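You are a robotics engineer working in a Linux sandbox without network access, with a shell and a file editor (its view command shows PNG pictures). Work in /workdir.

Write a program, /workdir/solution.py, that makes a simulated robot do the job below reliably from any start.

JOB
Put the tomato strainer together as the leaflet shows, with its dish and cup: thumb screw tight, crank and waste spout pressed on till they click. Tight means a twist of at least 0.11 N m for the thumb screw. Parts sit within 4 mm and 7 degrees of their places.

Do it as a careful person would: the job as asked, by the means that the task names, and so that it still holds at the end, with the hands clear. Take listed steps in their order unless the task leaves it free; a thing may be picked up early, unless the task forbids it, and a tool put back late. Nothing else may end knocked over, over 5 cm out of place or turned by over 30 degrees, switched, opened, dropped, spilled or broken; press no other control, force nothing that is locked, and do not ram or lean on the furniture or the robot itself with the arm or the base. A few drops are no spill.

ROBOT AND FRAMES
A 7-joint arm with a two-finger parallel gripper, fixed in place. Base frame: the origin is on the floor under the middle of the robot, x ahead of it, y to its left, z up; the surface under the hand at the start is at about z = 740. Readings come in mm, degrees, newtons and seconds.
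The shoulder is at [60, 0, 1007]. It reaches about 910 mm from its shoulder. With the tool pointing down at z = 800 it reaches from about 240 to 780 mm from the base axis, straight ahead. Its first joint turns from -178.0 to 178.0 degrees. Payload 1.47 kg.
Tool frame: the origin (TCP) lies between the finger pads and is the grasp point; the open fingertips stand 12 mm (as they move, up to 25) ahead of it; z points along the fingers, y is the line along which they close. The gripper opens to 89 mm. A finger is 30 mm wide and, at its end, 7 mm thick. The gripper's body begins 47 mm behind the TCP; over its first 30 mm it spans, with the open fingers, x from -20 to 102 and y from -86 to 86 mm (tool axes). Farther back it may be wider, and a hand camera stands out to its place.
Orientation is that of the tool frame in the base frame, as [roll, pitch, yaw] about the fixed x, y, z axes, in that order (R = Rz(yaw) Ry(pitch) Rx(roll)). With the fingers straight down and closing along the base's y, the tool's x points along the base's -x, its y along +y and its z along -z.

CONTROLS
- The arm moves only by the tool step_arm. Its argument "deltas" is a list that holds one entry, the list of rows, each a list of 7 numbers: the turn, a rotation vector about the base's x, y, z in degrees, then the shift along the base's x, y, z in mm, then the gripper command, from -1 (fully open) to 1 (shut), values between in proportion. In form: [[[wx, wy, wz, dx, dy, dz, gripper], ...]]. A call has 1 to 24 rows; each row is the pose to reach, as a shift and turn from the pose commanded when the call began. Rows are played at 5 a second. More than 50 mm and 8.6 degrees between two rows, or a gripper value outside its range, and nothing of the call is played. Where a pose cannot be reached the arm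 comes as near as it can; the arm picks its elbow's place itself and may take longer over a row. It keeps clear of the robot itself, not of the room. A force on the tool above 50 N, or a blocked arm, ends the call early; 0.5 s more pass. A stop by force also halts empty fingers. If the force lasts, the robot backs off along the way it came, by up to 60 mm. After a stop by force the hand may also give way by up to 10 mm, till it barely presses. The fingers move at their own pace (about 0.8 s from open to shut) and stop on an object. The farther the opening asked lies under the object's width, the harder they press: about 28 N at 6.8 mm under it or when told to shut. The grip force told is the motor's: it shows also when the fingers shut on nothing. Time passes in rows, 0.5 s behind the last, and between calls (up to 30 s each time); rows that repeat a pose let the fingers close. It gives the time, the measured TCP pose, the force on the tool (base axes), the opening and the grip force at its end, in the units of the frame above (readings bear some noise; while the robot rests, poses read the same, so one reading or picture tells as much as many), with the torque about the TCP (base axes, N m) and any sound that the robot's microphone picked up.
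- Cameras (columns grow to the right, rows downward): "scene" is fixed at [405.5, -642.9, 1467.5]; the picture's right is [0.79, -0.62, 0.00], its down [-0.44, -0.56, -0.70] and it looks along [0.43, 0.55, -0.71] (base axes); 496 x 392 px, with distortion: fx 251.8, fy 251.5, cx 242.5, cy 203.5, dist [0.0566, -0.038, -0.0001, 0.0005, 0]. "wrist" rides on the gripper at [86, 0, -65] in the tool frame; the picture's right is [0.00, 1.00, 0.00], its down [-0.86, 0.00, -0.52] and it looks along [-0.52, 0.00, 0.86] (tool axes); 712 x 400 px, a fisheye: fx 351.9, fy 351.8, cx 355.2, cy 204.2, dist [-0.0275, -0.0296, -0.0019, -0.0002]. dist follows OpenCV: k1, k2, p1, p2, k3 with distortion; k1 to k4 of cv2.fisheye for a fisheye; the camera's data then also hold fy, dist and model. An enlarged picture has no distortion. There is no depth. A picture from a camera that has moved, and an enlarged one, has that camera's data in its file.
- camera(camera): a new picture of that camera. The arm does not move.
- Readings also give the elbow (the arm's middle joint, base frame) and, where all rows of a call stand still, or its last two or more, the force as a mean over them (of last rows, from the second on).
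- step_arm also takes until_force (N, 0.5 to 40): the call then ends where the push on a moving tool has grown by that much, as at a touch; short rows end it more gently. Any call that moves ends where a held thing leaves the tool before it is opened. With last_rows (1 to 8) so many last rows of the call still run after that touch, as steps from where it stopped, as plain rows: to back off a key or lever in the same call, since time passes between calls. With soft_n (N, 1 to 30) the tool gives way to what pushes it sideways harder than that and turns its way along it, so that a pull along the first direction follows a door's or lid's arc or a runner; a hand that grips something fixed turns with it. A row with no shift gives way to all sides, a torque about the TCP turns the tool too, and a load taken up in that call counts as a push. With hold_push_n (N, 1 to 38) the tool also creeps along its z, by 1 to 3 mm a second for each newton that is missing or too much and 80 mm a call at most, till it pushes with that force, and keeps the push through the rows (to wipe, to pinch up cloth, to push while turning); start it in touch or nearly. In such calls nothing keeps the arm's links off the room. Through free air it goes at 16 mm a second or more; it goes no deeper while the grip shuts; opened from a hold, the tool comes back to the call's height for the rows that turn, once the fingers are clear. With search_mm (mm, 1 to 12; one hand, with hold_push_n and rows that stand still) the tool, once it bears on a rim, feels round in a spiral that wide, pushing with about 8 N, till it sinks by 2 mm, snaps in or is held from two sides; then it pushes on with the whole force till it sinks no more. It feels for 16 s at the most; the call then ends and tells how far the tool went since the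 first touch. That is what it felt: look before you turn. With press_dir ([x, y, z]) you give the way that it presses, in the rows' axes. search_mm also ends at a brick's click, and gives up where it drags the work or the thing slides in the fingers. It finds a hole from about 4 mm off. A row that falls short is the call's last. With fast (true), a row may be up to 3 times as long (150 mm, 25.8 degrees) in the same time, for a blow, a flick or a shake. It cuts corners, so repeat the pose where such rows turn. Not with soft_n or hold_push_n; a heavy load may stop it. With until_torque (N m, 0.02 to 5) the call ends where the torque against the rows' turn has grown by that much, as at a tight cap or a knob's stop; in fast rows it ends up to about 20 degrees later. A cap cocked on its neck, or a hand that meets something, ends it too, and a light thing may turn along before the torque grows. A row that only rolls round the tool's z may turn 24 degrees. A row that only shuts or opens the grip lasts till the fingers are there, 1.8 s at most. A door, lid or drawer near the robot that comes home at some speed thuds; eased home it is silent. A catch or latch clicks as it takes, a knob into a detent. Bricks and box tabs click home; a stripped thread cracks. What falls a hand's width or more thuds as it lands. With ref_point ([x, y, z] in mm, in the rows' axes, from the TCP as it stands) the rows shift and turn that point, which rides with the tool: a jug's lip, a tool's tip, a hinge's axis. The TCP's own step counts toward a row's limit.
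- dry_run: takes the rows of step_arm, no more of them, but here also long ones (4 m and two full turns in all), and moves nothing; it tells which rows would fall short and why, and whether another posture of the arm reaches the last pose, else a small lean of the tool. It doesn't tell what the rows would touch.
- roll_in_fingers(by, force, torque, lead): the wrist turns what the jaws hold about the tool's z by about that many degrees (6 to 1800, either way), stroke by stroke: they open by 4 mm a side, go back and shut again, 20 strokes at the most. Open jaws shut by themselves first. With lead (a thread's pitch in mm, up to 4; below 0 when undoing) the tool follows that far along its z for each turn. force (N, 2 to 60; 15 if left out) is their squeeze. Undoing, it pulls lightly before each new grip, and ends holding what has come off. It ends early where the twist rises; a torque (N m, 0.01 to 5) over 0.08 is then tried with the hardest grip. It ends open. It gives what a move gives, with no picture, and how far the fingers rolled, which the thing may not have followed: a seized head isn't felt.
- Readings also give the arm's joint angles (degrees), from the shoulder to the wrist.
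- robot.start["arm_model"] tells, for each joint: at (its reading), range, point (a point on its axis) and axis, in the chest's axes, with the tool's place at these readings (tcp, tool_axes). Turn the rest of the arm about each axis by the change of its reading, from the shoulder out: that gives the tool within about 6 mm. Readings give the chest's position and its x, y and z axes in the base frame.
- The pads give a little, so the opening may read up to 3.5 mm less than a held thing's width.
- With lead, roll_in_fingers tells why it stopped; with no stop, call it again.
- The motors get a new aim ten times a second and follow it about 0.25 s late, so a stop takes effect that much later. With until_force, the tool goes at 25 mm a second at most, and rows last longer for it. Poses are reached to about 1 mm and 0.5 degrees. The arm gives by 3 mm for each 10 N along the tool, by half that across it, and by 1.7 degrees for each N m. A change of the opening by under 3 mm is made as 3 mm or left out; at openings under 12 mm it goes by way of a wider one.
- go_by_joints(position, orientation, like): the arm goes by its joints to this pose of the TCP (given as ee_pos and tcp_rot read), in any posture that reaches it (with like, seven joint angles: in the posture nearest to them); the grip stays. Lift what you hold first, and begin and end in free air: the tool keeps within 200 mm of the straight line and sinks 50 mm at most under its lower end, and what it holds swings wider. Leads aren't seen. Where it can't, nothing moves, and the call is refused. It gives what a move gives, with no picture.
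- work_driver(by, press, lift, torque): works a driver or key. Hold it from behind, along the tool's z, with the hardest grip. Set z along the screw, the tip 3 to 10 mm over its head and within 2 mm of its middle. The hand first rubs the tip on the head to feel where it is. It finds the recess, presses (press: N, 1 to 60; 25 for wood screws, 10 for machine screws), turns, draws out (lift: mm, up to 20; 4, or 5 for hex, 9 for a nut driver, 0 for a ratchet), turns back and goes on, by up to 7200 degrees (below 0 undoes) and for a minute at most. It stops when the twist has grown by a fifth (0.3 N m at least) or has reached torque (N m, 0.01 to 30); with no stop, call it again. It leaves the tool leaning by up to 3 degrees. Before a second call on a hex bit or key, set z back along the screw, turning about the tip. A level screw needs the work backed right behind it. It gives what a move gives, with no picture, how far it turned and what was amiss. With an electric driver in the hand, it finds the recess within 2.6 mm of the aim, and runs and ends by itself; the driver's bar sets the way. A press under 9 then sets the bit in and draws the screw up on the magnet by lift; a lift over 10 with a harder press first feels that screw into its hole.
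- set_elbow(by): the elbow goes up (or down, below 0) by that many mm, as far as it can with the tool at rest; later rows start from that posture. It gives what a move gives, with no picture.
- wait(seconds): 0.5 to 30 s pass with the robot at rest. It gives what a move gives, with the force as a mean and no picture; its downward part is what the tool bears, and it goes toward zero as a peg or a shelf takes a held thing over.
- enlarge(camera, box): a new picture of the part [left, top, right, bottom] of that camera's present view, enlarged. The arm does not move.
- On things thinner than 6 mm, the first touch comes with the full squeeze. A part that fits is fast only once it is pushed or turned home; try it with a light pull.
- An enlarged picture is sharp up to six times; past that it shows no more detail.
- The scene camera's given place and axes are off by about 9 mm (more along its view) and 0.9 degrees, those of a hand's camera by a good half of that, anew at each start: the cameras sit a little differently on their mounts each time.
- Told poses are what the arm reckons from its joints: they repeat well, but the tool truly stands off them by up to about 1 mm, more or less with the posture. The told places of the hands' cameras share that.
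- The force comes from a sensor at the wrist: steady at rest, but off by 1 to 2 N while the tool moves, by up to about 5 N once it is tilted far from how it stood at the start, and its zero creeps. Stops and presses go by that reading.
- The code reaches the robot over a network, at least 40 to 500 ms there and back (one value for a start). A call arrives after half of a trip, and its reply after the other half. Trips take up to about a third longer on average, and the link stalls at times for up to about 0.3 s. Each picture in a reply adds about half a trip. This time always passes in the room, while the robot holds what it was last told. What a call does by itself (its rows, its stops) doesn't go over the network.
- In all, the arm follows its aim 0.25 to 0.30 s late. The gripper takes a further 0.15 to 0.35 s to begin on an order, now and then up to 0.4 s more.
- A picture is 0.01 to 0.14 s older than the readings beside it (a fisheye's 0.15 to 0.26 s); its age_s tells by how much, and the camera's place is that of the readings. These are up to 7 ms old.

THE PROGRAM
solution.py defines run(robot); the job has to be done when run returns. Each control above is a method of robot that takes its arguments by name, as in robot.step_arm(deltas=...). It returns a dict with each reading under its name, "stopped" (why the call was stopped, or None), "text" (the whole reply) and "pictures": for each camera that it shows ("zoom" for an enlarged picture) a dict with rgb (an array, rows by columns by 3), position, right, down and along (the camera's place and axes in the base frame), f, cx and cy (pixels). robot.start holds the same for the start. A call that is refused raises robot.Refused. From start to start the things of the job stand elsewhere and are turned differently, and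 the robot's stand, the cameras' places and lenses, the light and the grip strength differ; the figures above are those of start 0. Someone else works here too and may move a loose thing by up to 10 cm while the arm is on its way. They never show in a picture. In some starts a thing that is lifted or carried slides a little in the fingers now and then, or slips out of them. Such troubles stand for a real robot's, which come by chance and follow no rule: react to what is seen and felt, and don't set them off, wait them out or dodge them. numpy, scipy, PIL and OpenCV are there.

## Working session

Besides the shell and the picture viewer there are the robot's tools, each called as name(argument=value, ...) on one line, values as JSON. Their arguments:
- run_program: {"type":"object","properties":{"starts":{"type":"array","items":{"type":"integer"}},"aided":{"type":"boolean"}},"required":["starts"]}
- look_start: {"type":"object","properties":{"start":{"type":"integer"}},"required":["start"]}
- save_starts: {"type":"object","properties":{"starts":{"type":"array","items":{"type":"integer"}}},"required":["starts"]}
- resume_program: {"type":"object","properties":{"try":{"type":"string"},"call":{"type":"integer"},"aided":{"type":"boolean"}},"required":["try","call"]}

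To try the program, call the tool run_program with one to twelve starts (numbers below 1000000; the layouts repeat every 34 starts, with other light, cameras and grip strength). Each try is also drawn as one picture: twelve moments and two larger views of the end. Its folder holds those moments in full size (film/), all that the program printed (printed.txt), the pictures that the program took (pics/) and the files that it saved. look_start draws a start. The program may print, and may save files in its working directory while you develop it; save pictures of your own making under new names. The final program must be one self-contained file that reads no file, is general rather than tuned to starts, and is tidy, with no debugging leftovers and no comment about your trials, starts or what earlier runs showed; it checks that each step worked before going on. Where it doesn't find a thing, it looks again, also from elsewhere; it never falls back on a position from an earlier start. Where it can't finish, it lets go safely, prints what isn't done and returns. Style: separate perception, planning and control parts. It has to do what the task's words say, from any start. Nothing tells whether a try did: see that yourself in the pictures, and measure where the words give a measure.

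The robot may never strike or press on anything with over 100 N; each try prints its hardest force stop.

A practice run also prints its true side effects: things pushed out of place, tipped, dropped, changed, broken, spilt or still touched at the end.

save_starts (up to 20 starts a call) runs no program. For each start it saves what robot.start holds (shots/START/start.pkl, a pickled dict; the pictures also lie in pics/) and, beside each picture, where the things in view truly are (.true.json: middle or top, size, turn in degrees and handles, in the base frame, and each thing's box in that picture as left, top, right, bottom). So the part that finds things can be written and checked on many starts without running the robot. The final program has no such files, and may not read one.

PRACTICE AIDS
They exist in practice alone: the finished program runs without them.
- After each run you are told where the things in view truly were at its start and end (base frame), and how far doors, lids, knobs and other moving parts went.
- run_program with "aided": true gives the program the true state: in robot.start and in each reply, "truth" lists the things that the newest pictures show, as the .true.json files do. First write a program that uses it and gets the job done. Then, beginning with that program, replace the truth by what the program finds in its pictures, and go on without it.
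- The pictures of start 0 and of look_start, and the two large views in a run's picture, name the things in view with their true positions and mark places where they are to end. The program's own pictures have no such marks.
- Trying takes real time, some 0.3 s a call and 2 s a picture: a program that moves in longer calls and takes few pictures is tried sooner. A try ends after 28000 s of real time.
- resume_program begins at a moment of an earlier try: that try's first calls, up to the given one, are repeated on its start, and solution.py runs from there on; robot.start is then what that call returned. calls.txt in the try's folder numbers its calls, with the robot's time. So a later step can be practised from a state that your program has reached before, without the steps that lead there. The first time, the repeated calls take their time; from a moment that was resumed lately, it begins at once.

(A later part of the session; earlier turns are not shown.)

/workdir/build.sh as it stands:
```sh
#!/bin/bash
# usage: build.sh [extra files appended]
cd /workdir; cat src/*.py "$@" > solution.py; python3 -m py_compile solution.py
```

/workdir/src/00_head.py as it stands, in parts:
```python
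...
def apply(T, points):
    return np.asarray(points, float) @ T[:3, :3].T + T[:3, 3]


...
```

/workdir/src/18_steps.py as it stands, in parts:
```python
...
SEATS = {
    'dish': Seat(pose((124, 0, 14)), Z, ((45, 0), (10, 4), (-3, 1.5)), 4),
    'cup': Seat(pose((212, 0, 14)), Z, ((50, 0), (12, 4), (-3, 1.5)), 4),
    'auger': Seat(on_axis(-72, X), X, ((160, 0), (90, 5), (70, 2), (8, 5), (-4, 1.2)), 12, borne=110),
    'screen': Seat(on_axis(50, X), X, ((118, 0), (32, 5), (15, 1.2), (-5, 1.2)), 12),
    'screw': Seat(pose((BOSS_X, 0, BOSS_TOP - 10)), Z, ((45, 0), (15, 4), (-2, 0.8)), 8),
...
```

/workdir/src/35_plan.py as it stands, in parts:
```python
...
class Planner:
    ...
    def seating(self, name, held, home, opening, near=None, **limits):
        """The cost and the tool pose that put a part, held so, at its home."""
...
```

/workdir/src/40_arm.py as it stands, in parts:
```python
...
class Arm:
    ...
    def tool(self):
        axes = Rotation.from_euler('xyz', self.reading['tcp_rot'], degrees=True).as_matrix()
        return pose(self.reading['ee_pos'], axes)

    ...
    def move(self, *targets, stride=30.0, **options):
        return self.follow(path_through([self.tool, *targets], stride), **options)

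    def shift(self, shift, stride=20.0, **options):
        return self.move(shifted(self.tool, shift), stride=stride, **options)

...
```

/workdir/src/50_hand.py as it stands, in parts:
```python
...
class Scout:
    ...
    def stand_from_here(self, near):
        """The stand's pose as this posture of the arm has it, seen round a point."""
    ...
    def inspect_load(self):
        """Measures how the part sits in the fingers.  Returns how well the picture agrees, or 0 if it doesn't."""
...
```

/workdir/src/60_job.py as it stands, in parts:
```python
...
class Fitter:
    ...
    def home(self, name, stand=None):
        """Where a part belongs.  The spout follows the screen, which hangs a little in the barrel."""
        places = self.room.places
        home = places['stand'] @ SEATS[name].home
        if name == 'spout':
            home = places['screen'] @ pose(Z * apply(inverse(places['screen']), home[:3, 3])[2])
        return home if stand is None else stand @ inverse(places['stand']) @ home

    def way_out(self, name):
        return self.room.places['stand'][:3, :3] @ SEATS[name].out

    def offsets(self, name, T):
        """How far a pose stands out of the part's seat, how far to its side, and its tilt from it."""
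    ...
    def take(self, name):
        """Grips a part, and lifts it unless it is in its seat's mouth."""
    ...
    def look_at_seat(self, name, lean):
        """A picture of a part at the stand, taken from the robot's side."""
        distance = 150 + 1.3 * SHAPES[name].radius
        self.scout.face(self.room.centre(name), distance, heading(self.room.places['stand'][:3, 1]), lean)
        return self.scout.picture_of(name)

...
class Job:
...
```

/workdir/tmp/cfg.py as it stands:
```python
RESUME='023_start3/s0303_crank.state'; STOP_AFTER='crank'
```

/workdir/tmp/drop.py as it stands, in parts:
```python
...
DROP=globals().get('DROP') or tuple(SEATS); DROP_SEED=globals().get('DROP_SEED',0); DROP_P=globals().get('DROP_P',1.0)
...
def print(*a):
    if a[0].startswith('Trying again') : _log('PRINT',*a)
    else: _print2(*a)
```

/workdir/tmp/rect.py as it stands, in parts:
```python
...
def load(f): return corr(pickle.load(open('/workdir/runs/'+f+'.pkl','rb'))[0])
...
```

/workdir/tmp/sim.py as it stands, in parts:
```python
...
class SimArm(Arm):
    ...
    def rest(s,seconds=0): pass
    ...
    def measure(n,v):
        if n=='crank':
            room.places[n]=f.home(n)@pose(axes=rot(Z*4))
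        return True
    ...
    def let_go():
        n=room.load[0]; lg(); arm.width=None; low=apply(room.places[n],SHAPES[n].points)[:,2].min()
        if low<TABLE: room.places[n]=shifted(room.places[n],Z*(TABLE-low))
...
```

```bash
cd /workdir
ls runs/031_start4/s03*; cat > tmp/x3.py <<'E'

def _exp(job):
    f,arm,sc,room=job.fitter,job.arm,job.scout,job.room; n='screen'; out=f.way_out(n)
    def look(): f.measure(n,[f.look_at_seat(n,l) for l in (75,20)])
    def probe(tag,d,F):
        a=arm.tool; r=arm.shift(out*d,stride=1,until_force=F); arm.rest(); print(f'{tag}: moved {(arm.tool-a)[:3,3]@out:.1f} F {arm.force} {bool(r)} out {f.offsets(n,arm.tool@room.load[1])[0]:.1f}')
    look(); f.take(n); sc.inspect_load()
    stand=sc.stand_from_here(apply(f.home(n),SEATS[n].borne)); tool=f.seating(n,stand,near=arm.tool)
    arm.move(tool,stride=1,until_force=12); arm.rest(); print(f'levelled F {arm.force}')
    probe('push',-5,10); probe('pull',8,14); probe('pull2',4,4); probe('push',-10,12)
    f.let_go(); look()
Job.work=_exp
E
echo "RESUME='031_start4/s0343_dish.state'" > tmp/cfg.py; ./build.sh tmp/cfg.py tmp/devlog.py tmp/x3.py; sed -n 1,3p runs/031_start4/calls.txt
```

```text
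runs/031_start4/s0343_dish.state
runs/031_start4/s0345_cup.state
runs/031_start4/s0347_bushing.state
1 4.0 s go_by_joints
2 5.2 s wait
3 5.4 s camera
```

```bash
cd /workdir && wc -l src/* && cat tmp/cfg.py && cat tmp/x3.py && cat build.sh
```

```text
   116 src/00_head.py
   215 src/10_shapes.py
    87 src/15_parts.py
   137 src/17_arm.py
   104 src/18_steps.py
   183 src/20_view.py
   260 src/25_find.py
    61 src/30_paths.py
    91 src/32_room.py
   107 src/33_route.py
   202 src/35_plan.py
    87 src/40_arm.py
    56 src/45_eyes.py
   204 src/50_hand.py
   342 src/60_job.py
  2252 total
RESUME='031_start4/s0343_dish.state'

def _exp(job):
    f,arm,sc,room=job.fitter,job.arm,job.scout,job.room; n='screen'; out=f.way_out(n)
    def look(): f.measure(n,[f.look_at_seat(n,l) for l in (75,20)])
    def probe(tag,d,F):
        a=arm.tool; r=arm.shift(out*d,stride=1,until_force=F); arm.rest(); print(f'{tag}: moved {(arm.tool-a)[:3,3]@out:.1f} F {arm.force} {bool(r)} out {f.offsets(n,arm.tool@room.load[1])[0]:.1f}')
    look(); f.take(n); sc.inspect_load()
    stand=sc.stand_from_here(apply(f.home(n),SEATS[n].borne)); tool=f.seating(n,stand,near=arm.tool)
    arm.move(tool,stride=1,until_force=12); arm.rest(); print(f'levelled F {arm.force}')
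    probe('push',-5,10); probe('pull',8,14); probe('pull2',4,4); probe('push',-10,12)
    f.let_go(); look()
Job.work=_exp
#!/bin/bash
# usage: build.sh [extra files appended]
cd /workdir; cat src/*.py "$@" > solution.py; python3 -m py_compile solution.py
```

```bash
cd /workdir && cat src/60_job*
```

```text
# =============================================================================
# Control: handling the parts
# =============================================================================

class Fitter:
    """Takes parts up and fits them."""
    # Sideways shifts (mm) for the tries at a seat.
    NUDGES = ((0, 0), (0, 0), (1.3, 0), (-1.3, 0), (0, 1.3), (0, -1.3))

    def __init__(self, robot):
        self.arm, self.room = Arm(robot), Room()
        self.scout = Scout(self.arm, self.room)
        self.planner = self.scout.planner
        self.grip = None
        self.clicked = set()

    def home(self, name, stand=None):
        """Where a part belongs.  The spout follows the screen, which hangs a little in the barrel."""
        places = self.room.places
        home = places['stand'] @ SEATS[name].home
        if name == 'spout':
            home = places['screen'] @ pose(Z * apply(inverse(places['screen']), home[:3, 3])[2])
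        return home if stand is None else stand @ inverse(places['stand']) @ home

    def way_out(self, name):
        return self.room.places['stand'][:3, :3] @ SEATS[name].out

    def offsets(self, name, T):
        """How far a pose stands out of the part's seat, how far to its side, and its tilt from it."""
        home, out = self.home(name), self.way_out(name)
        shift = apply(T, SEATS[name].borne) - apply(home, SEATS[name].borne)
        tilt = angle_between(T[:3, 2], home[:3, 2])
        if name == 'dish':
            tilt = max(tilt, min(angle_between(T[:3, 0], side * home[:3, 0]) for side in (1, -1)))
        return shift @ out, norm(shift - (shift @ out) * out), tilt

    def is_on_its_way(self, name, T):
        """Whether a part at T is in its seat's mouth, so that it can only move along the way in."""
        out, aside, tilt = self.offsets(name, T)
        return abs(SEATS[name].out[2]) < 0.5 and out < SEATS[name].lead - 8 and aside < 8 and tilt < 12

    def find(self, name, last):
        """Looks for a lost part.  One that was last on its way in may have stayed there, or gone home."""
        out, aside, _ = self.offsets(name, last)
        self.scout.search(name, last, [last, self.home(name)] if aside < 15 and out < SEATS[name].lead + 5 else [])

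    def take(self, name):
        """Grips a part, and lifts it unless it is in its seat's mouth."""
        arm, room = self.arm, self.room
        self.planner.seat_costs.clear()
        tool = None
        for _ in range(4):
            previous = tool
            _, plan = self.planner.grasp(name, room.places[name], self.home(name), near=previous)
            if plan is None:
                loose = [other for other in room.places if other in SEATS and other != name and not self.is_home(other)]
                other = self.planner.hindrance(name, self.home(name), loose)
                raise Hemmed(name, other) if other else Missing(f'there is no way to grip the {name}', room.places[name])
            grip, tool = plan
            if previous is not None and is_near(tool, previous, 20, 20):
                break
            arm.opening = grip.opening
            self.scout.go(shifted(tool, Z * HOVER))
            self.scout.inspect(name)
        arm.opening = grip.opening
        arm.settle(shifted(tool, Z * (HOVER - 15)))
        arm.follow(path_through([arm.tool, shifted(tool, Z * 8)], 5) + path_through([shifted(tool, Z * 8), tool], 2),
                   until_force=4)
        if is_near(arm.tool, tool, 3.5, 5):
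            arm.grip(grip.squeeze)
        if not arm.is_holding or abs(arm.gap - grip.width) > 6:
            arm.grip(grip.opening)
            arm.shift(Z * HOVER)
            self.planner.failed_grasps.append(tool)
            raise Missing(f'the fingers missed the {name}', room.places[name])
        place = room.places.pop(name)
        room.load = name, shifted(inverse(arm.tool) @ place, -Y * (inverse(arm.tool) @ tool)[1, 3])
        self.grip = grip
        self.clicked.discard(name)
        if not self.is_on_its_way(name, place):
            arm.shift(Z * (30 if arm.tool[2, 3] < CRADLE or name not in CRADLED else 45), stride=12)

    def let_go(self):
        """Opens the fingers and takes them away upwards."""
        name, held = self.room.load
        self.room.places[name], self.room.load = self.arm.tool @ held, None
        self.arm.grip(self.grip.release)
        self.arm.shift(Z * HOVER, stride=15)

    def lay_aside(self):
        """Puts the held part on the table, so that it can be gripped in a better way."""
        name, held = self.room.load
        tool = self.planner.laying(name, held, self.arm.tool[:3, 3], self.home(name), self.grip.opening)
        self.scout.go(None if tool is None else shifted(tool, Z * 40))
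        self.arm.move(shifted(tool, Z * 12), stride=4, until_force=3)
        self.arm.move(shifted(tool, -Z * 6), stride=1.2, until_force=2.5)
        self.scout.check_load()
        self.let_go()
        self.room.places[name] = on_table(name, self.room.places[name])

    def seating(self, name, stand=None, near=None):
        return self.planner.seating(name, self.room.load[1], self.home(name, stand), self.grip.release, near,
                                    least=0.3, bend=34)[1]

    def insert(self, name):
        """Brings the held part to its seat and pushes it home.  Returns whether it got there."""
        arm, scout, seat, out = self.arm, self.scout, SEATS[name], self.way_out(name)
        quality = scout.inspect_load()
        if self.is_on_its_way(name, arm.tool @ self.room.load[1]):
            arm.shift(out * (seat.lead - self.offsets(name, arm.tool @ self.room.load[1])[0]), stride=4, until_force=20)
            arm.shift(above(out))
        tool = self.seating(name)
        if tool is None or not quality or self.grip.makeshift:
            return False
        scout.go(shifted(tool, out * seat.lead + above(out)))
        stand = scout.stand_from_here(apply(self.home(name), seat.borne))
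        across_way = axes_from(out, stand[:3, 1])[:, :2]
        for nudge in self.NUDGES:
            for _ in range(3):
                tool = self.seating(name, stand, near=tool)
                if tool is not None:
                    arm.settle(shifted(tool, out * seat.lead))
                    held = self.room.load[1]
                    quality = scout.inspect_load()
                if tool is None or not quality:
                    arm.shift(above(out))
                    return False
                if is_near(held, self.room.load[1], 3, 3):
                    break
            tool = shifted(tool @ held @ inverse(self.room.load[1]), across_way @ nudge)
            if self.push_home(name, tool):
                return True
            arm.move(shifted(tool, out * seat.lead), stride=5)
            scout.check_load()
        arm.shift(above(out))
        return False

    def push_home(self, name, tool):
        """Goes along the way in to the tool pose, gently.  Returns whether the part is home, with its click."""
        arm, seat, out = self.arm, SEATS[name], self.way_out(name)
        rows = path_through([arm.tool, shifted(tool, out * seat.lead)], 2)
        for (start, _), (end, stride) in zip(seat.legs, seat.legs[1:]):
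            rows += path_through([shifted(tool, out * start), shifted(tool, out * end)], stride)
        arm.heard = ''
        try:
            arm.follow(rows, until_force=seat.push)
            self.scout.check_load()
            if (arm.tool - tool)[:3, 3] @ out > (6 if seat.snaps else 2.2):
                return False
            for _ in range(4):
                if seat.snaps and not arm.heard_click and arm.force @ out < 22:
                    arm.shift(-out * 3, stride=1, until_force=12)
            return arm.heard_click or not seat.snaps
        finally:
            if arm.heard_click:
                self.clicked.add(name)

    def is_home(self, name):
        """Whether a part is in its seat.  One that has clicked on hangs from what it sits on, and may sag."""
        out, aside, tilt = self.offsets(name, self.room.places[name])
        return np.hypot(max(out, 0) if name == 'screw' else out, aside) < (6 if SEATS[name].snaps else 3) and tilt < 6

    def look_at_seat(self, name, lean):
        """A picture of a part at the stand, taken from the robot's side."""
        distance = 150 + 1.3 * SHAPES[name].radius
        self.scout.face(self.room.centre(name), distance, heading(self.room.places['stand'][:3, 1]), lean)
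        return self.scout.picture_of(name)

    def measure(self, name, views):
        """Notes the place of a part at the stand."""
        quality, T = sight_seated(name, self.room.places[name], views)
        if quality > Scout.AGREED:
            self.room.places[name] = T
        return quality > Scout.AGREED

    def is_seated(self, name):
        """Looks at a part from here, if in doubt also from other sides, and tells whether it is in its seat."""
        views = [self.scout.picture_of(name)] if self.scout.sees(name) else []
        seen = False
        for lean in (65, 20, None):
            seen = bool(views) and self.measure(name, views)
            if seen and self.is_home(name):
                return True
            if lean:
                views.append(self.look_at_seat(name, lean))
        if not seen:
            raise Missing(f'the {name} has not stayed in its place', self.room.places[name])
        return False

    def tighten_screw(self, name):
        """Screws in the thumb screw that stands in its boss.  Returns whether it is tight."""
        if not self.place(name):
            return False
        arm, scout, home = self.arm, self.scout, self.home('screw')
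        start = self.room.places['screw'][2, 3]
        tool = pose((*home[:2, 3], start + 27 + fingertip(24.5)), tool_axes(heading(home[:3, 3])))
        arm.opening = 40
        scout.go(shifted(tool, Z * 40))
        tool = shifted(tool, (self.home('screw', scout.stand_from_here(home[:3, 3])) - home)[:3, 3] * (1, 1, 0))
        arm.settle(shifted(tool, Z * 25))
        arm.move(tool, stride=3, until_force=4)
        stopped = 'the fingers do not get round it'
        if is_near(arm.tool, tool, 3, 3):
            for degrees in (1440, 1080, 720):
                stopped = arm.roll(degrees, SCREW_TWIST, SCREW_PITCH)
                if stopped:
                    break
        arm.grip(40)
        arm.shift(Z * HOVER)
        self.room.places['screw'] = shifted(home, -Z * SCREW_TRAVEL)
        if not self.measure('screw', [self.look_at_seat('screw', lean) for lean in (90, 50)]):
            raise Missing('the thumb screw is not in its boss', home)
        return 'twist' in (stopped or '') and self.offsets('screw', self.room.places['screw'])[0] < 1.7 - SCREW_TRAVEL

    def hang_crank(self, name):
        """Sets the crank hanging straight down, by closing the fingers loosely round its handle."""
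        arm, home = self.arm, self.home(name)
        if angle_between(self.room.places[name][:3, 0], home[:3, 0]) < 2:
            return True
        tool = self.planner.straightening(home)
        if tool is not None:
            arm.opening = 60
            self.scout.go(shifted(tool, Z * 90))
            arm.move(tool, stride=5, until_force=4)
            if is_near(arm.tool, tool, 4, 4):
                arm.grip(24)
                arm.grip(50)
            arm.shift(Z * 90)
        self.measure(name, [self.look_at_seat(name, 40)])
        return angle_between(self.room.places[name][:3, 0], home[:3, 0]) < 6

    def place(self, name):
        """Gets a part into its seat from wherever it is.  Returns whether it is there."""
        if not self.room.load:
            if self.is_home(name) and (name in self.clicked or not SEATS[name].snaps):
                return True
            if name == 'spout':
                self.measure('screen', [self.look_at_seat('screen', lean) for lean in (75, 20)])
            self.take(name)
        if not self.insert(name):
            self.lay_aside()
            return False
        self.let_go()
        if name == 'crank':
            self.arm.rest(10)
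            self.room.places[name] = pose(self.room.places[name][:3, 3], self.home(name)[:3, :3])
        return self.is_seated(name)

    def keep(self, name):
        """Sees to it that a part which was in its seat still is."""
        return (not self.room.load and self.is_home(name) and self.is_seated(name)) or self.place(name)

    def clear_away(self, name):
        """Moves a part out of the way of the work.  Returns whether it is."""
        if not self.room.load:
            self.take(name)
        self.scout.inspect_load()
        self.lay_aside()
        self.scout.inspect(name)
        return not self.room.is_in_the_way(name)


# =============================================================================
# The job
# =============================================================================

class Job:
    TRIES = 8

    def __init__(self, robot):
        self.fitter = Fitter(robot)
        self.arm, self.room, self.scout = self.fitter.arm, self.fitter.room, self.fitter.scout
        self.done = []
        self.has_slipped = False

    def persist(self, action, name):
        """Does something with a part, trying again after mishaps.  Returns whether it is done."""
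        last = self.room.places['stand']
        for _ in range(self.TRIES):
            try:
                if name not in self.room.places and not self.room.load:
                    self.fitter.find(name, last)
                if action(name):
                    return True
            except (Mishap, self.arm.robot.Refused) as mishap:
                print(f'Trying again: {mishap}.')
                self.has_slipped |= isinstance(mishap, Slipped)
                if isinstance(mishap, Missing):
                    self.room.places.pop(name, None)
                    last = mishap.last
                if isinstance(mishap, Hemmed) and action != self.fitter.clear_away:
                    self.fitter.planner.kept_free.append(self.room.centre(name))
                    if not self.persist(self.fitter.clear_away, mishap.other):
                        return False
        return False

    def steps(self):
        """The leaflet's steps as (action, part), with what has to be moved out of their way or looked at again."""
        fitter = self.fitter
        for name in SEATS:
            for other in ('plunger', 'hopper') if name in ('bushing', 'crank') else ():
                if self.room.is_in_the_way(other):
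                    yield fitter.clear_away, other
            yield fitter.tighten_screw if name == 'screw' else fitter.place, name
            if name == 'crank':
                yield fitter.hang_crank, name
            if self.has_slipped:
                self.has_slipped = False
                yield from ((fitter.keep, other) for other in self.done[:2])
            self.done.append(name)
            print(f'The {name} is in its place.')

    def work(self):
        self.scout.survey()
        for action, name in self.steps():
            if not self.persist(action, name):
                if name in self.done:
                    self.done.remove(name)
                return

    def empty_hand(self):
        if self.room.load:
            self.fitter.lay_aside()

    def withdraw(self):
        """Takes the hand clear; what it still holds is first set down right under it."""
        if self.room.load:
            self.arm.shift(-Z * (self.arm.tool[2, 3] - TABLE), stride=4, until_force=3)
            self.fitter.let_go()
        self.arm.opening = FULL_OPENING
        self.scout.overlook((480, 0), 420)


def run(robot):
    job = Job(robot)
    for part in (job.work, job.empty_hand, job.withdraw):
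        try:
            part()
        except Exception as error:  # whatever has gone wrong, the hand is still to be emptied and taken clear
            print(f'Stopped: {error}.')
    left = [name for name in SEATS if name not in job.done]
    print('Not done: ' + ', '.join(left) + '.' if left else 'The strainer is put together.')
```

resume_program(try="031_start4", call=343, aided=true)

```text
start 4: the program ran to its end; ended at 913 s after 44 calls; force stops 0; side effects: none; picture: runs/032_start4/film.png
truly, at the start (base frame, mm): pulp dish middle [590.0, -169.0, 761.0], turned 41.0 degrees; skins cup middle [770.0, 188.0, 766.0], turned -144.0 degrees; strainer auger middle [453.0, 62.0, 787.0], turned -89.0 degrees; strainer screen middle [458.0, -152.0, 786.0], turned -89.0 degrees; shaft bushing middle [450.0, 220.0, 786.0], turned -89.0 degrees; strainer hopper middle [752.0, 476.0, 784.0], turned -121.0 degrees; strainer plunger middle [451.0, 639.0, 804.0], turned -140.0 degrees; thumb screw middle [583.0, 385.0, 752.0], turned 13.0 degrees; strainer crank middle [463.0, 337.0, 751.0], turned 166.0 degrees; waste spout middle [461.0, -277.0, 786.0], turned -115.0 degrees; drying rest middle [456.0, -34.0, 763.0], turned -89.0 degrees
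truly, at the end (base frame, mm): pulp dish middle [620.0, 96.0, 775.0], turned 90.0 degrees; skins cup middle [619.0, 8.0, 780.0], turned -102.0 degrees; strainer auger middle [620.0, 178.0, 844.0], turned -179.0 degrees; strainer screen middle [620.0, 113.0, 842.0], turned 167.0 degrees; shaft bushing middle [450.0, 220.0, 786.0], turned -178.0 degrees; strainer hopper middle [752.0, 476.0, 784.0], turned -121.0 degrees; strainer plunger middle [451.0, 639.0, 804.0], turned -140.0 degrees; thumb screw middle [620.0, 157.0, 888.0], turned -73.0 degrees; strainer crank middle [463.0, 337.0, 751.0], turned 166.0 degrees; waste spout middle [462.0, -277.0, 786.0], turned -19.0 degrees; drying rest middle [456.0, -34.0, 763.0], turned -89.0 degrees
levelled F [ 0.7  0.  -2. ]
push: moved -0.4 F [ 0.1 -6.2 -0.4] False out -0.0
pull: moved 3.0 F [ 0.7  0.2 -1.8] False out 3.0
pull2: moved 4.5 F [ 0.2 -0.1 -1.5] False out 7.5
push: moved -7.2 F [-0.5 -4.4 -1. ] False out 0.3
Not done: dish, cup, auger, screen, screw, bushing, crank, s
```

```bash
cd /workdir && cat src/00_head.py src/15_parts.py src/18_steps.py
```

```text
"""Puts the tomato strainer together as its leaflet shows.

Order of work: dish, cup, auger, screen, thumb screw, bushing, crank, spout,
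hopper, plunger.  Lengths are in mm, angles in degrees, poses are 4x4 matrices
in the robot's base frame.

Parts of this file: geometry, models, perception, planning, control, the job.
"""
from collections import Counter
from contextlib import contextmanager, suppress
from functools import lru_cache
from itertools import product
from operator import itemgetter

import cv2
import numpy as np
from scipy.ndimage import gaussian_filter1d
from scipy.sparse.csgraph import dijkstra
from scipy.spatial.transform import Rotation


# =============================================================================
# Geometry
# =============================================================================

X, Y, Z = np.eye(3)


def unit(v):
    v = np.asarray(v, float)
    return v / np.maximum(np.linalg.norm(v, axis=-1, keepdims=True), 1e-12)


def norm(v):
    return float(np.linalg.norm(v))


def rot(vector):
    """Rotation matrix of a rotation vector in degrees."""
    return Rotation.from_rotvec(np.array(vector, float), degrees=True).as_matrix()


def rotvec(matrix):
    return Rotation.from_matrix(matrix).as_rotvec(degrees=True)


def roll_pitch_yaw(matrix):
    yaw = heading(matrix[:, 0])
    pitch = float(np.degrees(np.arctan2(-matrix[2, 0], np.hypot(*matrix[:2, 0]))))
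    return [heading((rot(Y * -pitch) @ rot(Z * -yaw) @ matrix)[1:, 1]), pitch, yaw]


def pose(position=(0, 0, 0), axes=None):
    T = np.eye(4)
    T[:3, 3] = position
    if axes is not None:
        T[:3, :3] = axes
    return T


def inverse(T):
    return pose(-T[:3, :3].T @ T[:3, 3], T[:3, :3].T)


def apply(T, points):
    return np.asarray(points, float) @ T[:3, :3].T + T[:3, 3]


def shifted(T, shift):
    return pose(T[:3, 3] + shift, T[:3, :3])


def turned(T, vector, about):
    """T turned by a rotation vector about the given point."""
    R = rot(vector)
    return pose(np.asarray(about) - R @ about, R) @ T


def axes_from(z, x):
    """Axes with the given z, and with x as near as can be to the given one."""
    z = unit(z)
    y = unit(np.cross(z, x))
    return np.column_stack([np.cross(y, z), y, z])


def bearing(degrees):
    """Level unit vector with that heading."""
    return rot(Z * degrees)[:, 0]


def heading(v):
    return float(np.degrees(np.arctan2(v[1], v[0])))


def angle_between(a, b):
    return float(np.degrees(np.arccos(np.clip(unit(a) @ unit(b), -1, 1))))


def shortest_turn(a, b):
    """Rotation vector that takes direction a to direction b."""
    return unit(np.cross(a, b)) * angle_between(a, b)


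def turn_between(A, B):
    """The angle between two poses' axes."""
    return float(np.degrees(np.arccos(np.clip((np.trace(A[:3, :3].T @ B[:3, :3]) - 1) / 2, -1, 1))))


def is_near(A, B, distance, angle):
    return norm((A - B)[:3, 3]) <= distance and turn_between(A, B) <= angle


def wrapped(degrees):
    return (degrees + 180) % 360 - 180


def rod(colour, *outline, **more):
    """Solid lathe from its outer (r, z) points, by rising z."""
    return Lathe(colour, [*outline, (0, outline[-1][1]), (0, outline[0][1])], **more)


# The stand's frame lies on the table under the throat; its x points to the spout.
AXIS_HEIGHT = 104.8
BARREL = pose((0, 0, AXIS_HEIGHT), axes_from(X, -Z))
BOARD_TOP, THROAT_TOP, BOSS_TOP = 12.0, 154.8, 144.8
REAR_X, BOSS_X, MOUTH_X = -40.0, 63.0, 75.0

STAND = Shape(
    Block('wood', (-59.8, -69.9, 0), (257.8, 69.9, BOARD_TOP), corner=2),
    Lathe('pale', [(26.9, -37.5), (26.9, 46), (31.4, 50), (31.4, MOUTH_X), (27.1, MOUTH_X), (25.4, 72.5), (25.4, 50),
                   (21.9, 50), (19.9, 47.6), (19.9, -30), (10.3, -30), (10.3, -38), (11.8, REAR_X), (22.8, REAR_X)], BARREL),
    Lathe('pale', [(24, 114), (24, THROAT_TOP), (20.4, THROAT_TOP), (18.4, 152.5), (18.4, 114)], smooth=(0, 4)),
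    Lathe('pale', [(8, 132), (8, BOSS_TOP), (4.6, BOSS_TOP), (3.1, 143.1), (3.1, 132)], pose((BOSS_X, 0, 0)), smooth=(0, 4)),
    rod('pale', (40, BOARD_TOP), (40, 18.8)),
    Block('pale', (-18, -13, 15), (18, 13, 82), corner=3),
    *(rod('pale', (4.4, BOARD_TOP), (4.4, 13.5), place=pose((x, y, 0)), smooth=(0,))
      for x in (-48, 246) for y in (-58, 58)))

SHAPES = {
    'stand': STAND,
    'leaflet': Shape(*(Block('pale', (x, -1, 0), (x + 105, 1, 282), pose((0, 96.5 * side, 0), rot(X * 20 * side)))
                       for x in (-210, -105, 0, 105) for side in (-1, 1))),
    'rest': Shape(*(Block('wood', (x, -32, 0), (x + 111, 32, 10)) for x in np.arange(5) * 111 - 277.5)),
    'dish': Shape(Block('pale', (-44.9, -53.9, 0), (44.9, 53.9, 42), corner=10.5, wall=3.8)),
    'cup': Shape(Lathe('yellow', [(25, 0), (28, 52), (24.9, 52), (22, 3), (0, 3), (0, 0)], smooth=(3,))),
    'auger': Shape(rod('pale', (3, 0), (4.9, 2), (4.9, 42)),
                   rod('pale', (19, 42), (19, 45.6), (11, 45.6), (11, 147), (4.1, 226.8), smooth=(2, 3)),
                   Coil('pale', [(50.9, 19), (62.8, 19), (74.7, 19), (86.6, 19), (98.5, 19), (110.5, 19),
                                  (121.9, 18.1), (130, 16.4), (138, 16.4), (146, 16.4), (154.1, 15.5),
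                                  (162.1, 14.6), (170.2, 13.6), (178.2, 12.7), (186.3, 11.7), (194.3, 10.8),
                                  (202.3, 9.8), (210.3, 8.9), (218.4, 8)], 2.95)),
    'screen': Shape(Lathe('pale', [(22.9, 0), (24.9, 2), (24.9, 9), (22.8, 9), (22.8, 17), (24.9, 17), (24.9, 29),
                                   (21.6, 29), (13, 96), (13, 108), (11.4, 110), (9, 110), (17.6, 0)])),
    'screw': Shape(rod('pale', (2, 0), (2.8, 1), (2.8, 19.7), smooth=(1,)),
                   rod('black', (4.9, 19.7), (4.9, 24), (12.2, 24), (12.2, 36.5), (10.7, 38))),
    'bushing': Shape(Lathe('blue', [(8.3, 0), (9.8, 1.8), (9.8, 9), (16, 9), (16, 21), (5.4, 21), (5.4, 2), (7, 0)])),
    'crank': Shape(Lathe('pale', [(11, 0), (11, 25), (0, 25), (0, 18), (5.4, 18), (5.4, 1.8), (7.3, 0)], smooth=(3, 4)),
                   Block('pale', (8.5, -7, 18.35), (73.6, 7, 25)),
                   rod('orange', (7.8, 25), (11, 32), (11, 66), (6.9, 72), place=pose((68, 0, 0)), smooth=(1, 2))),
    'spout': Shape(Lathe('orange', [(18, 0), (18, 50), (14.3, 50), (9, 12), (13.4, 12), (13.4, 2.2), (15.1, 0)])),
    'hopper': Shape(Lathe('pale', [(18, 0), (18, 15), (24, 15), (24, 26.6), (58.4, 68.7), (58.4, 88), (53.7, 88),
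                                    (53.7, 69), (20.3, 29), (14.6, 26), (14.6, 0)], smooth=(7, 8, 9)), exact_to=0.75),
    'plunger': Shape(rod('orange', (13.5, 0), (13.5, 29), (19.5, 29), (19.5, 34.2), (11, 40.2), (11, 111.5),
                         (15.9, 119), (15.9, 123.5), (10.8, 128.5), smooth=(1, 4, 5))),
    'block': Shape(Block('wood', (-56, -30, 0), (56, 30, 24)),
                   Lathe('wood', [(3.6, 23), (3.6, 24), (3.5, 24), (3.5, 23)], pose((-37, 0, 0)), smooth=(0, 1, 3)),
                   Lathe('wood', [(14.4, 23), (14.4, 24), (14.3, 24), (14.3, 23)], pose((31, 0, 0)), smooth=(0, 1, 3))),
}


# The colour by which each thing is first picked out, and the middle of that patch.
MARKS = {'stand': ('wood', (115, 0, 12)), 'leaflet': ('pale', (0, 0, 90)), 'rest': ('wood', (0, 0, 10)),
         'block': ('wood', (0, 0, 15)), 'dish': ('pale', (0, 0, 21)), 'cup': ('yellow', (0, 0, 26)),
         'auger': ('pale', (0, 0, 115)), 'screen': ('pale', (0, 0, 45)), 'screw': ('black', (0, 0, 30)),
         'bushing': ('blue', (0, 0, 12)), 'crank': ('orange', (68, 0, 48)), 'spout': ('orange', (0, 0, 25)),
         'hopper': ('pale', (0, 0, 65)), 'plunger': ('orange', (0, 0, 62))}

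TABLE, CRADLE = 740.0, 786.0


def on_table(name, T):
    """T lifted or lowered till the thing touches the table."""
    return shifted(T, Z * (TABLE - apply(T, SHAPES[name].points)[:, 2].min()))


def resting(name, tilt):
    """A thing on the table, its z tilted from upright about its x."""
    return on_table(name, pose(axes=rot(X * tilt)))


# How things may lie on a level surface (tilts from upright); the first way is the handiest.
TILTS = {'dish': (0, 180), 'cup': (0, 86.7, 180), 'auger': (90, 95.8), 'screen': (98.6, 90, 0),
         'screw': (90, 180), 'bushing': (90, 180, 0), 'crank': (-90, 90), 'spout': (90, 0, 180),
         'hopper': (0, 59.5, 180), 'plunger': (0, 92.3, 180)}
CRADLED = ('auger', 'screen', 'bushing', 'spout')


def attitudes(name):
    """All ways that a thing may lie, the one in which it is laid out first."""
    cradled = [pose(Z * CRADLE, rot(X * 90))] if name in CRADLED else []
    return cradled + [resting(name, tilt) for tilt in TILTS.get(name, (0,))]


# =============================================================================
# Models: how the parts are held, and where they go
# =============================================================================

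class Grip:
    """The tool's pose in a part's frame, with the fingers closed on a point of it.

    The fingers close along one direction and reach past the point along another (approach); pitch
    swings the hand about the first, and the point then lies to the leading corner of the pads, by
    aside at the most.  squeeze is the opening asked for when holding, and slack how much wider than
    the part the fingers come.  A makeshift grip serves only to lay the part out anew.
    """
    HALF_PAD = 15.0

    def __init__(self, point, closing, approach, width, reach, pitch, cost, slack, squeeze=0, aside=15, makeshift=False):
        self.approach, self.width, self.squeeze, self.makeshift = approach, width, squeeze, makeshift
        self.opening, self.release = width + slack, width + min(slack, 14)
        self.cost = cost + 0.25 * abs(pitch) + 5 * (20 - slack)
        z = rot(closing * pitch) @ approach
        x = np.cross(closing, z)
        aside = np.clip(self.HALF_PAD - 0.7 * reach, 0, aside) * min(abs(pitch) / 30, 1)
        depth = (reach - (self.HALF_PAD - aside) * abs(x @ approach)) / (z @ approach)
        self.tool = pose(point + z * (depth - fingertip(width)) - x * aside * np.sign(x @ approach), axes_from(z, x))


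def grips(point, closing, approach, width, reach, pitches, costs=(0, 0), **more):
    """Grips for some pitches, with the camera on the one side and on the other."""
    return [Grip(np.array(point, float), side * closing, approach, width, reach, side * pitch, cost, slack, **more)
            for slack in (20, 9) for pitch in pitches for side, cost in zip((1, -1), costs)]


def across(station, width, reach, pitches, costs=(0, 0), **more):
    """Grips across a round part.  A pitch swings the hand to its +z; the first cost is for the camera there."""
    return grips((0, 0, station), Y, -X, width, reach, [-pitch for pitch in pitches], costs, **more)


def from_end(station, end, width, reach, pitches, cost=0, **more):
    """Grips across a round part from its +z or -z end."""
    return grips((0, 0, station), Y, -end * Z, width, reach, pitches, (cost, cost), **more)


GRIPS = {
    'dish': (grips((0, 52, 32), Y, -Z, 3.8, 14, (0, 20, -20, 40, -40))
             + grips((43, 0, 32), X, -Z, 3.8, 14, (0, 20, -20, 40, -40), (5, 5))),
    'cup': (from_end(47, 1, 55, 18, (0, 20, 40, 55)) + across(30, 53, 14, (0, 30, -30, -50), (40, 40))
            + from_end(10, -1, 51, 10, (30, 50), 40)),
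    'auger': (across(170, 30, 12, (0, 20, 35), (0, 60)) + across(170, 30, 12, (-25, 50), (50, 70))
              + across(95, 37, 12, (0, 30, -30), makeshift=True) + across(25, 10, 6, (0, -30), (60, 60), makeshift=True)),
    'screen': (across(62, 38, 10, (0, 20, 35), (0, 60)) + across(80, 34, 10, (0, 45, 60, -30), (50, 70))
               + across(15, 49.5, 10, (0, -30, -50), makeshift=True)),
    'screw': (across(31, 24.5, 10, (45, 30, 22, 15), (70, 0)) + across(31, 24.5, 10, (0, -12, -22, -32, -45, -60), (20, 0))
              + grips((0, 0, 19), Z, -X, 38, 10, (0, 22, -22, 30, -30, 40, -40), makeshift=True)
              + across(3, 5.6, 6, (0, -20, -35), (30, 30), makeshift=True)
              + from_end(28, -1, 24.5, 8, (55, 62), aside=7, makeshift=True)),
    'bushing': (across(27.5, 31, 4.5, (0,), (0, 60), squeeze=28.5)
                + from_end(16, 1, 31, 5.5, (60, 45, 30), 30, squeeze=28.5)
                + across(15, 31, 9, (0, 30, -30, -45, -60), squeeze=27, makeshift=True)
                + from_end(12, -1, 31, 7.5, (0, 30, 45, 55, 62), squeeze=27, aside=7, makeshift=True)
                + from_end(17, 1, 31, 12, (0, 30, 45), squeeze=27, makeshift=True)),
    'crank': [grip for side in (1, -1)
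              for grip in grips((35, 0, 21.6), side * Z, side * -Y, 6.7, 6.5, (0, 12, -12, 25, -25, 40, -40), (0, 25))
              + grips((68, 0, 48), X, side * -Y, 22, 7, (0, 30, -30), makeshift=True)
              + grips((0, 0, 1), X, side * -Y, 22, 7, (0,), (30, 30), makeshift=True)],
    'spout': across(27, 36, 8, (0,), (0, 30)) + across(30, 36, 12, (25, 45, 60, -25, -45, -60), (10, 30)),
    'hopper': (grips((56, 0, 80), X, -Z, 5, 10, (0, 20, -20, 35, -35, 50, -50))
               + from_end(8, -1, 36, 6, (0, 56, 62, 68), aside=5, makeshift=True)),
    'plunger': (from_end(120, 1, 31.5, 12, (0, 20, 35, 50)) + across(120, 31.5, 11, (30, 0, -30), (20, 20))
                + across(70, 22, 8, (0, 30, -30, 50, -50), makeshift=True)),
}


class Seat:
    """A part's place in the stand's frame, and the way there.

    out: the direction from which it comes; legs: (distance from its place, mm a row), the first
    being where it is still free; push: the force (N) at which it is taken to have met something;
    borne: where along its z the seat bears it.
    """

    def __init__(self, home, out, legs, push, borne=15.0, snaps=False):
        self.home, self.out, self.legs, self.push, self.snaps = home, out, legs, push, snaps
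        self.lead, self.borne = legs[0][0], Z * borne


def on_axis(x, direction):
    return pose((x, 0, AXIS_HEIGHT), axes_from(direction, -Z))


# In the leaflet's order.
SEATS = {
    'dish': Seat(pose((124, 0, 14)), Z, ((45, 0), (10, 4), (-3, 1.5)), 4),
    'cup': Seat(pose((212, 0, 14)), Z, ((50, 0), (12, 4), (-3, 1.5)), 4),
    'auger': Seat(on_axis(-72, X), X, ((160, 0), (90, 5), (70, 2), (8, 5), (-4, 1.2)), 12, borne=110),
    'screen': Seat(on_axis(50, X), X, ((118, 0), (32, 5), (15, 1.2), (-5, 1.2)), 12),
    'screw': Seat(pose((BOSS_X, 0, BOSS_TOP - 10)), Z, ((45, 0), (15, 4), (-2, 0.8)), 8),
    'bushing': Seat(on_axis(-31, -X), -X, ((48, 0), (32, 1.5), (12, 3), (-3, 1)), 9),
    'crank': Seat(on_axis(-53, -X), -X, ((27, 0), (13, 1.5), (5, 2), (-4, 1)), 9, snaps=True),
    'spout': Seat(on_axis(149, X), X, ((22, 0), (-4, 1.2)), 12, snaps=True),
    'hopper': Seat(pose((0, 0, THROAT_TOP - 15)), Z, ((45, 0), (20, 4), (-3, 1.2)), 6),
    'plunger': Seat(pose((0, 0, THROAT_TOP - 17)), Z, ((115, 0), (34, 5), (20, 1.5), (7, 3), (-3, 1.2)), 5, borne=40),
}
SCREW_TRAVEL, SCREW_PITCH, SCREW_TWIST = 6.0, 1.0, 0.2
```

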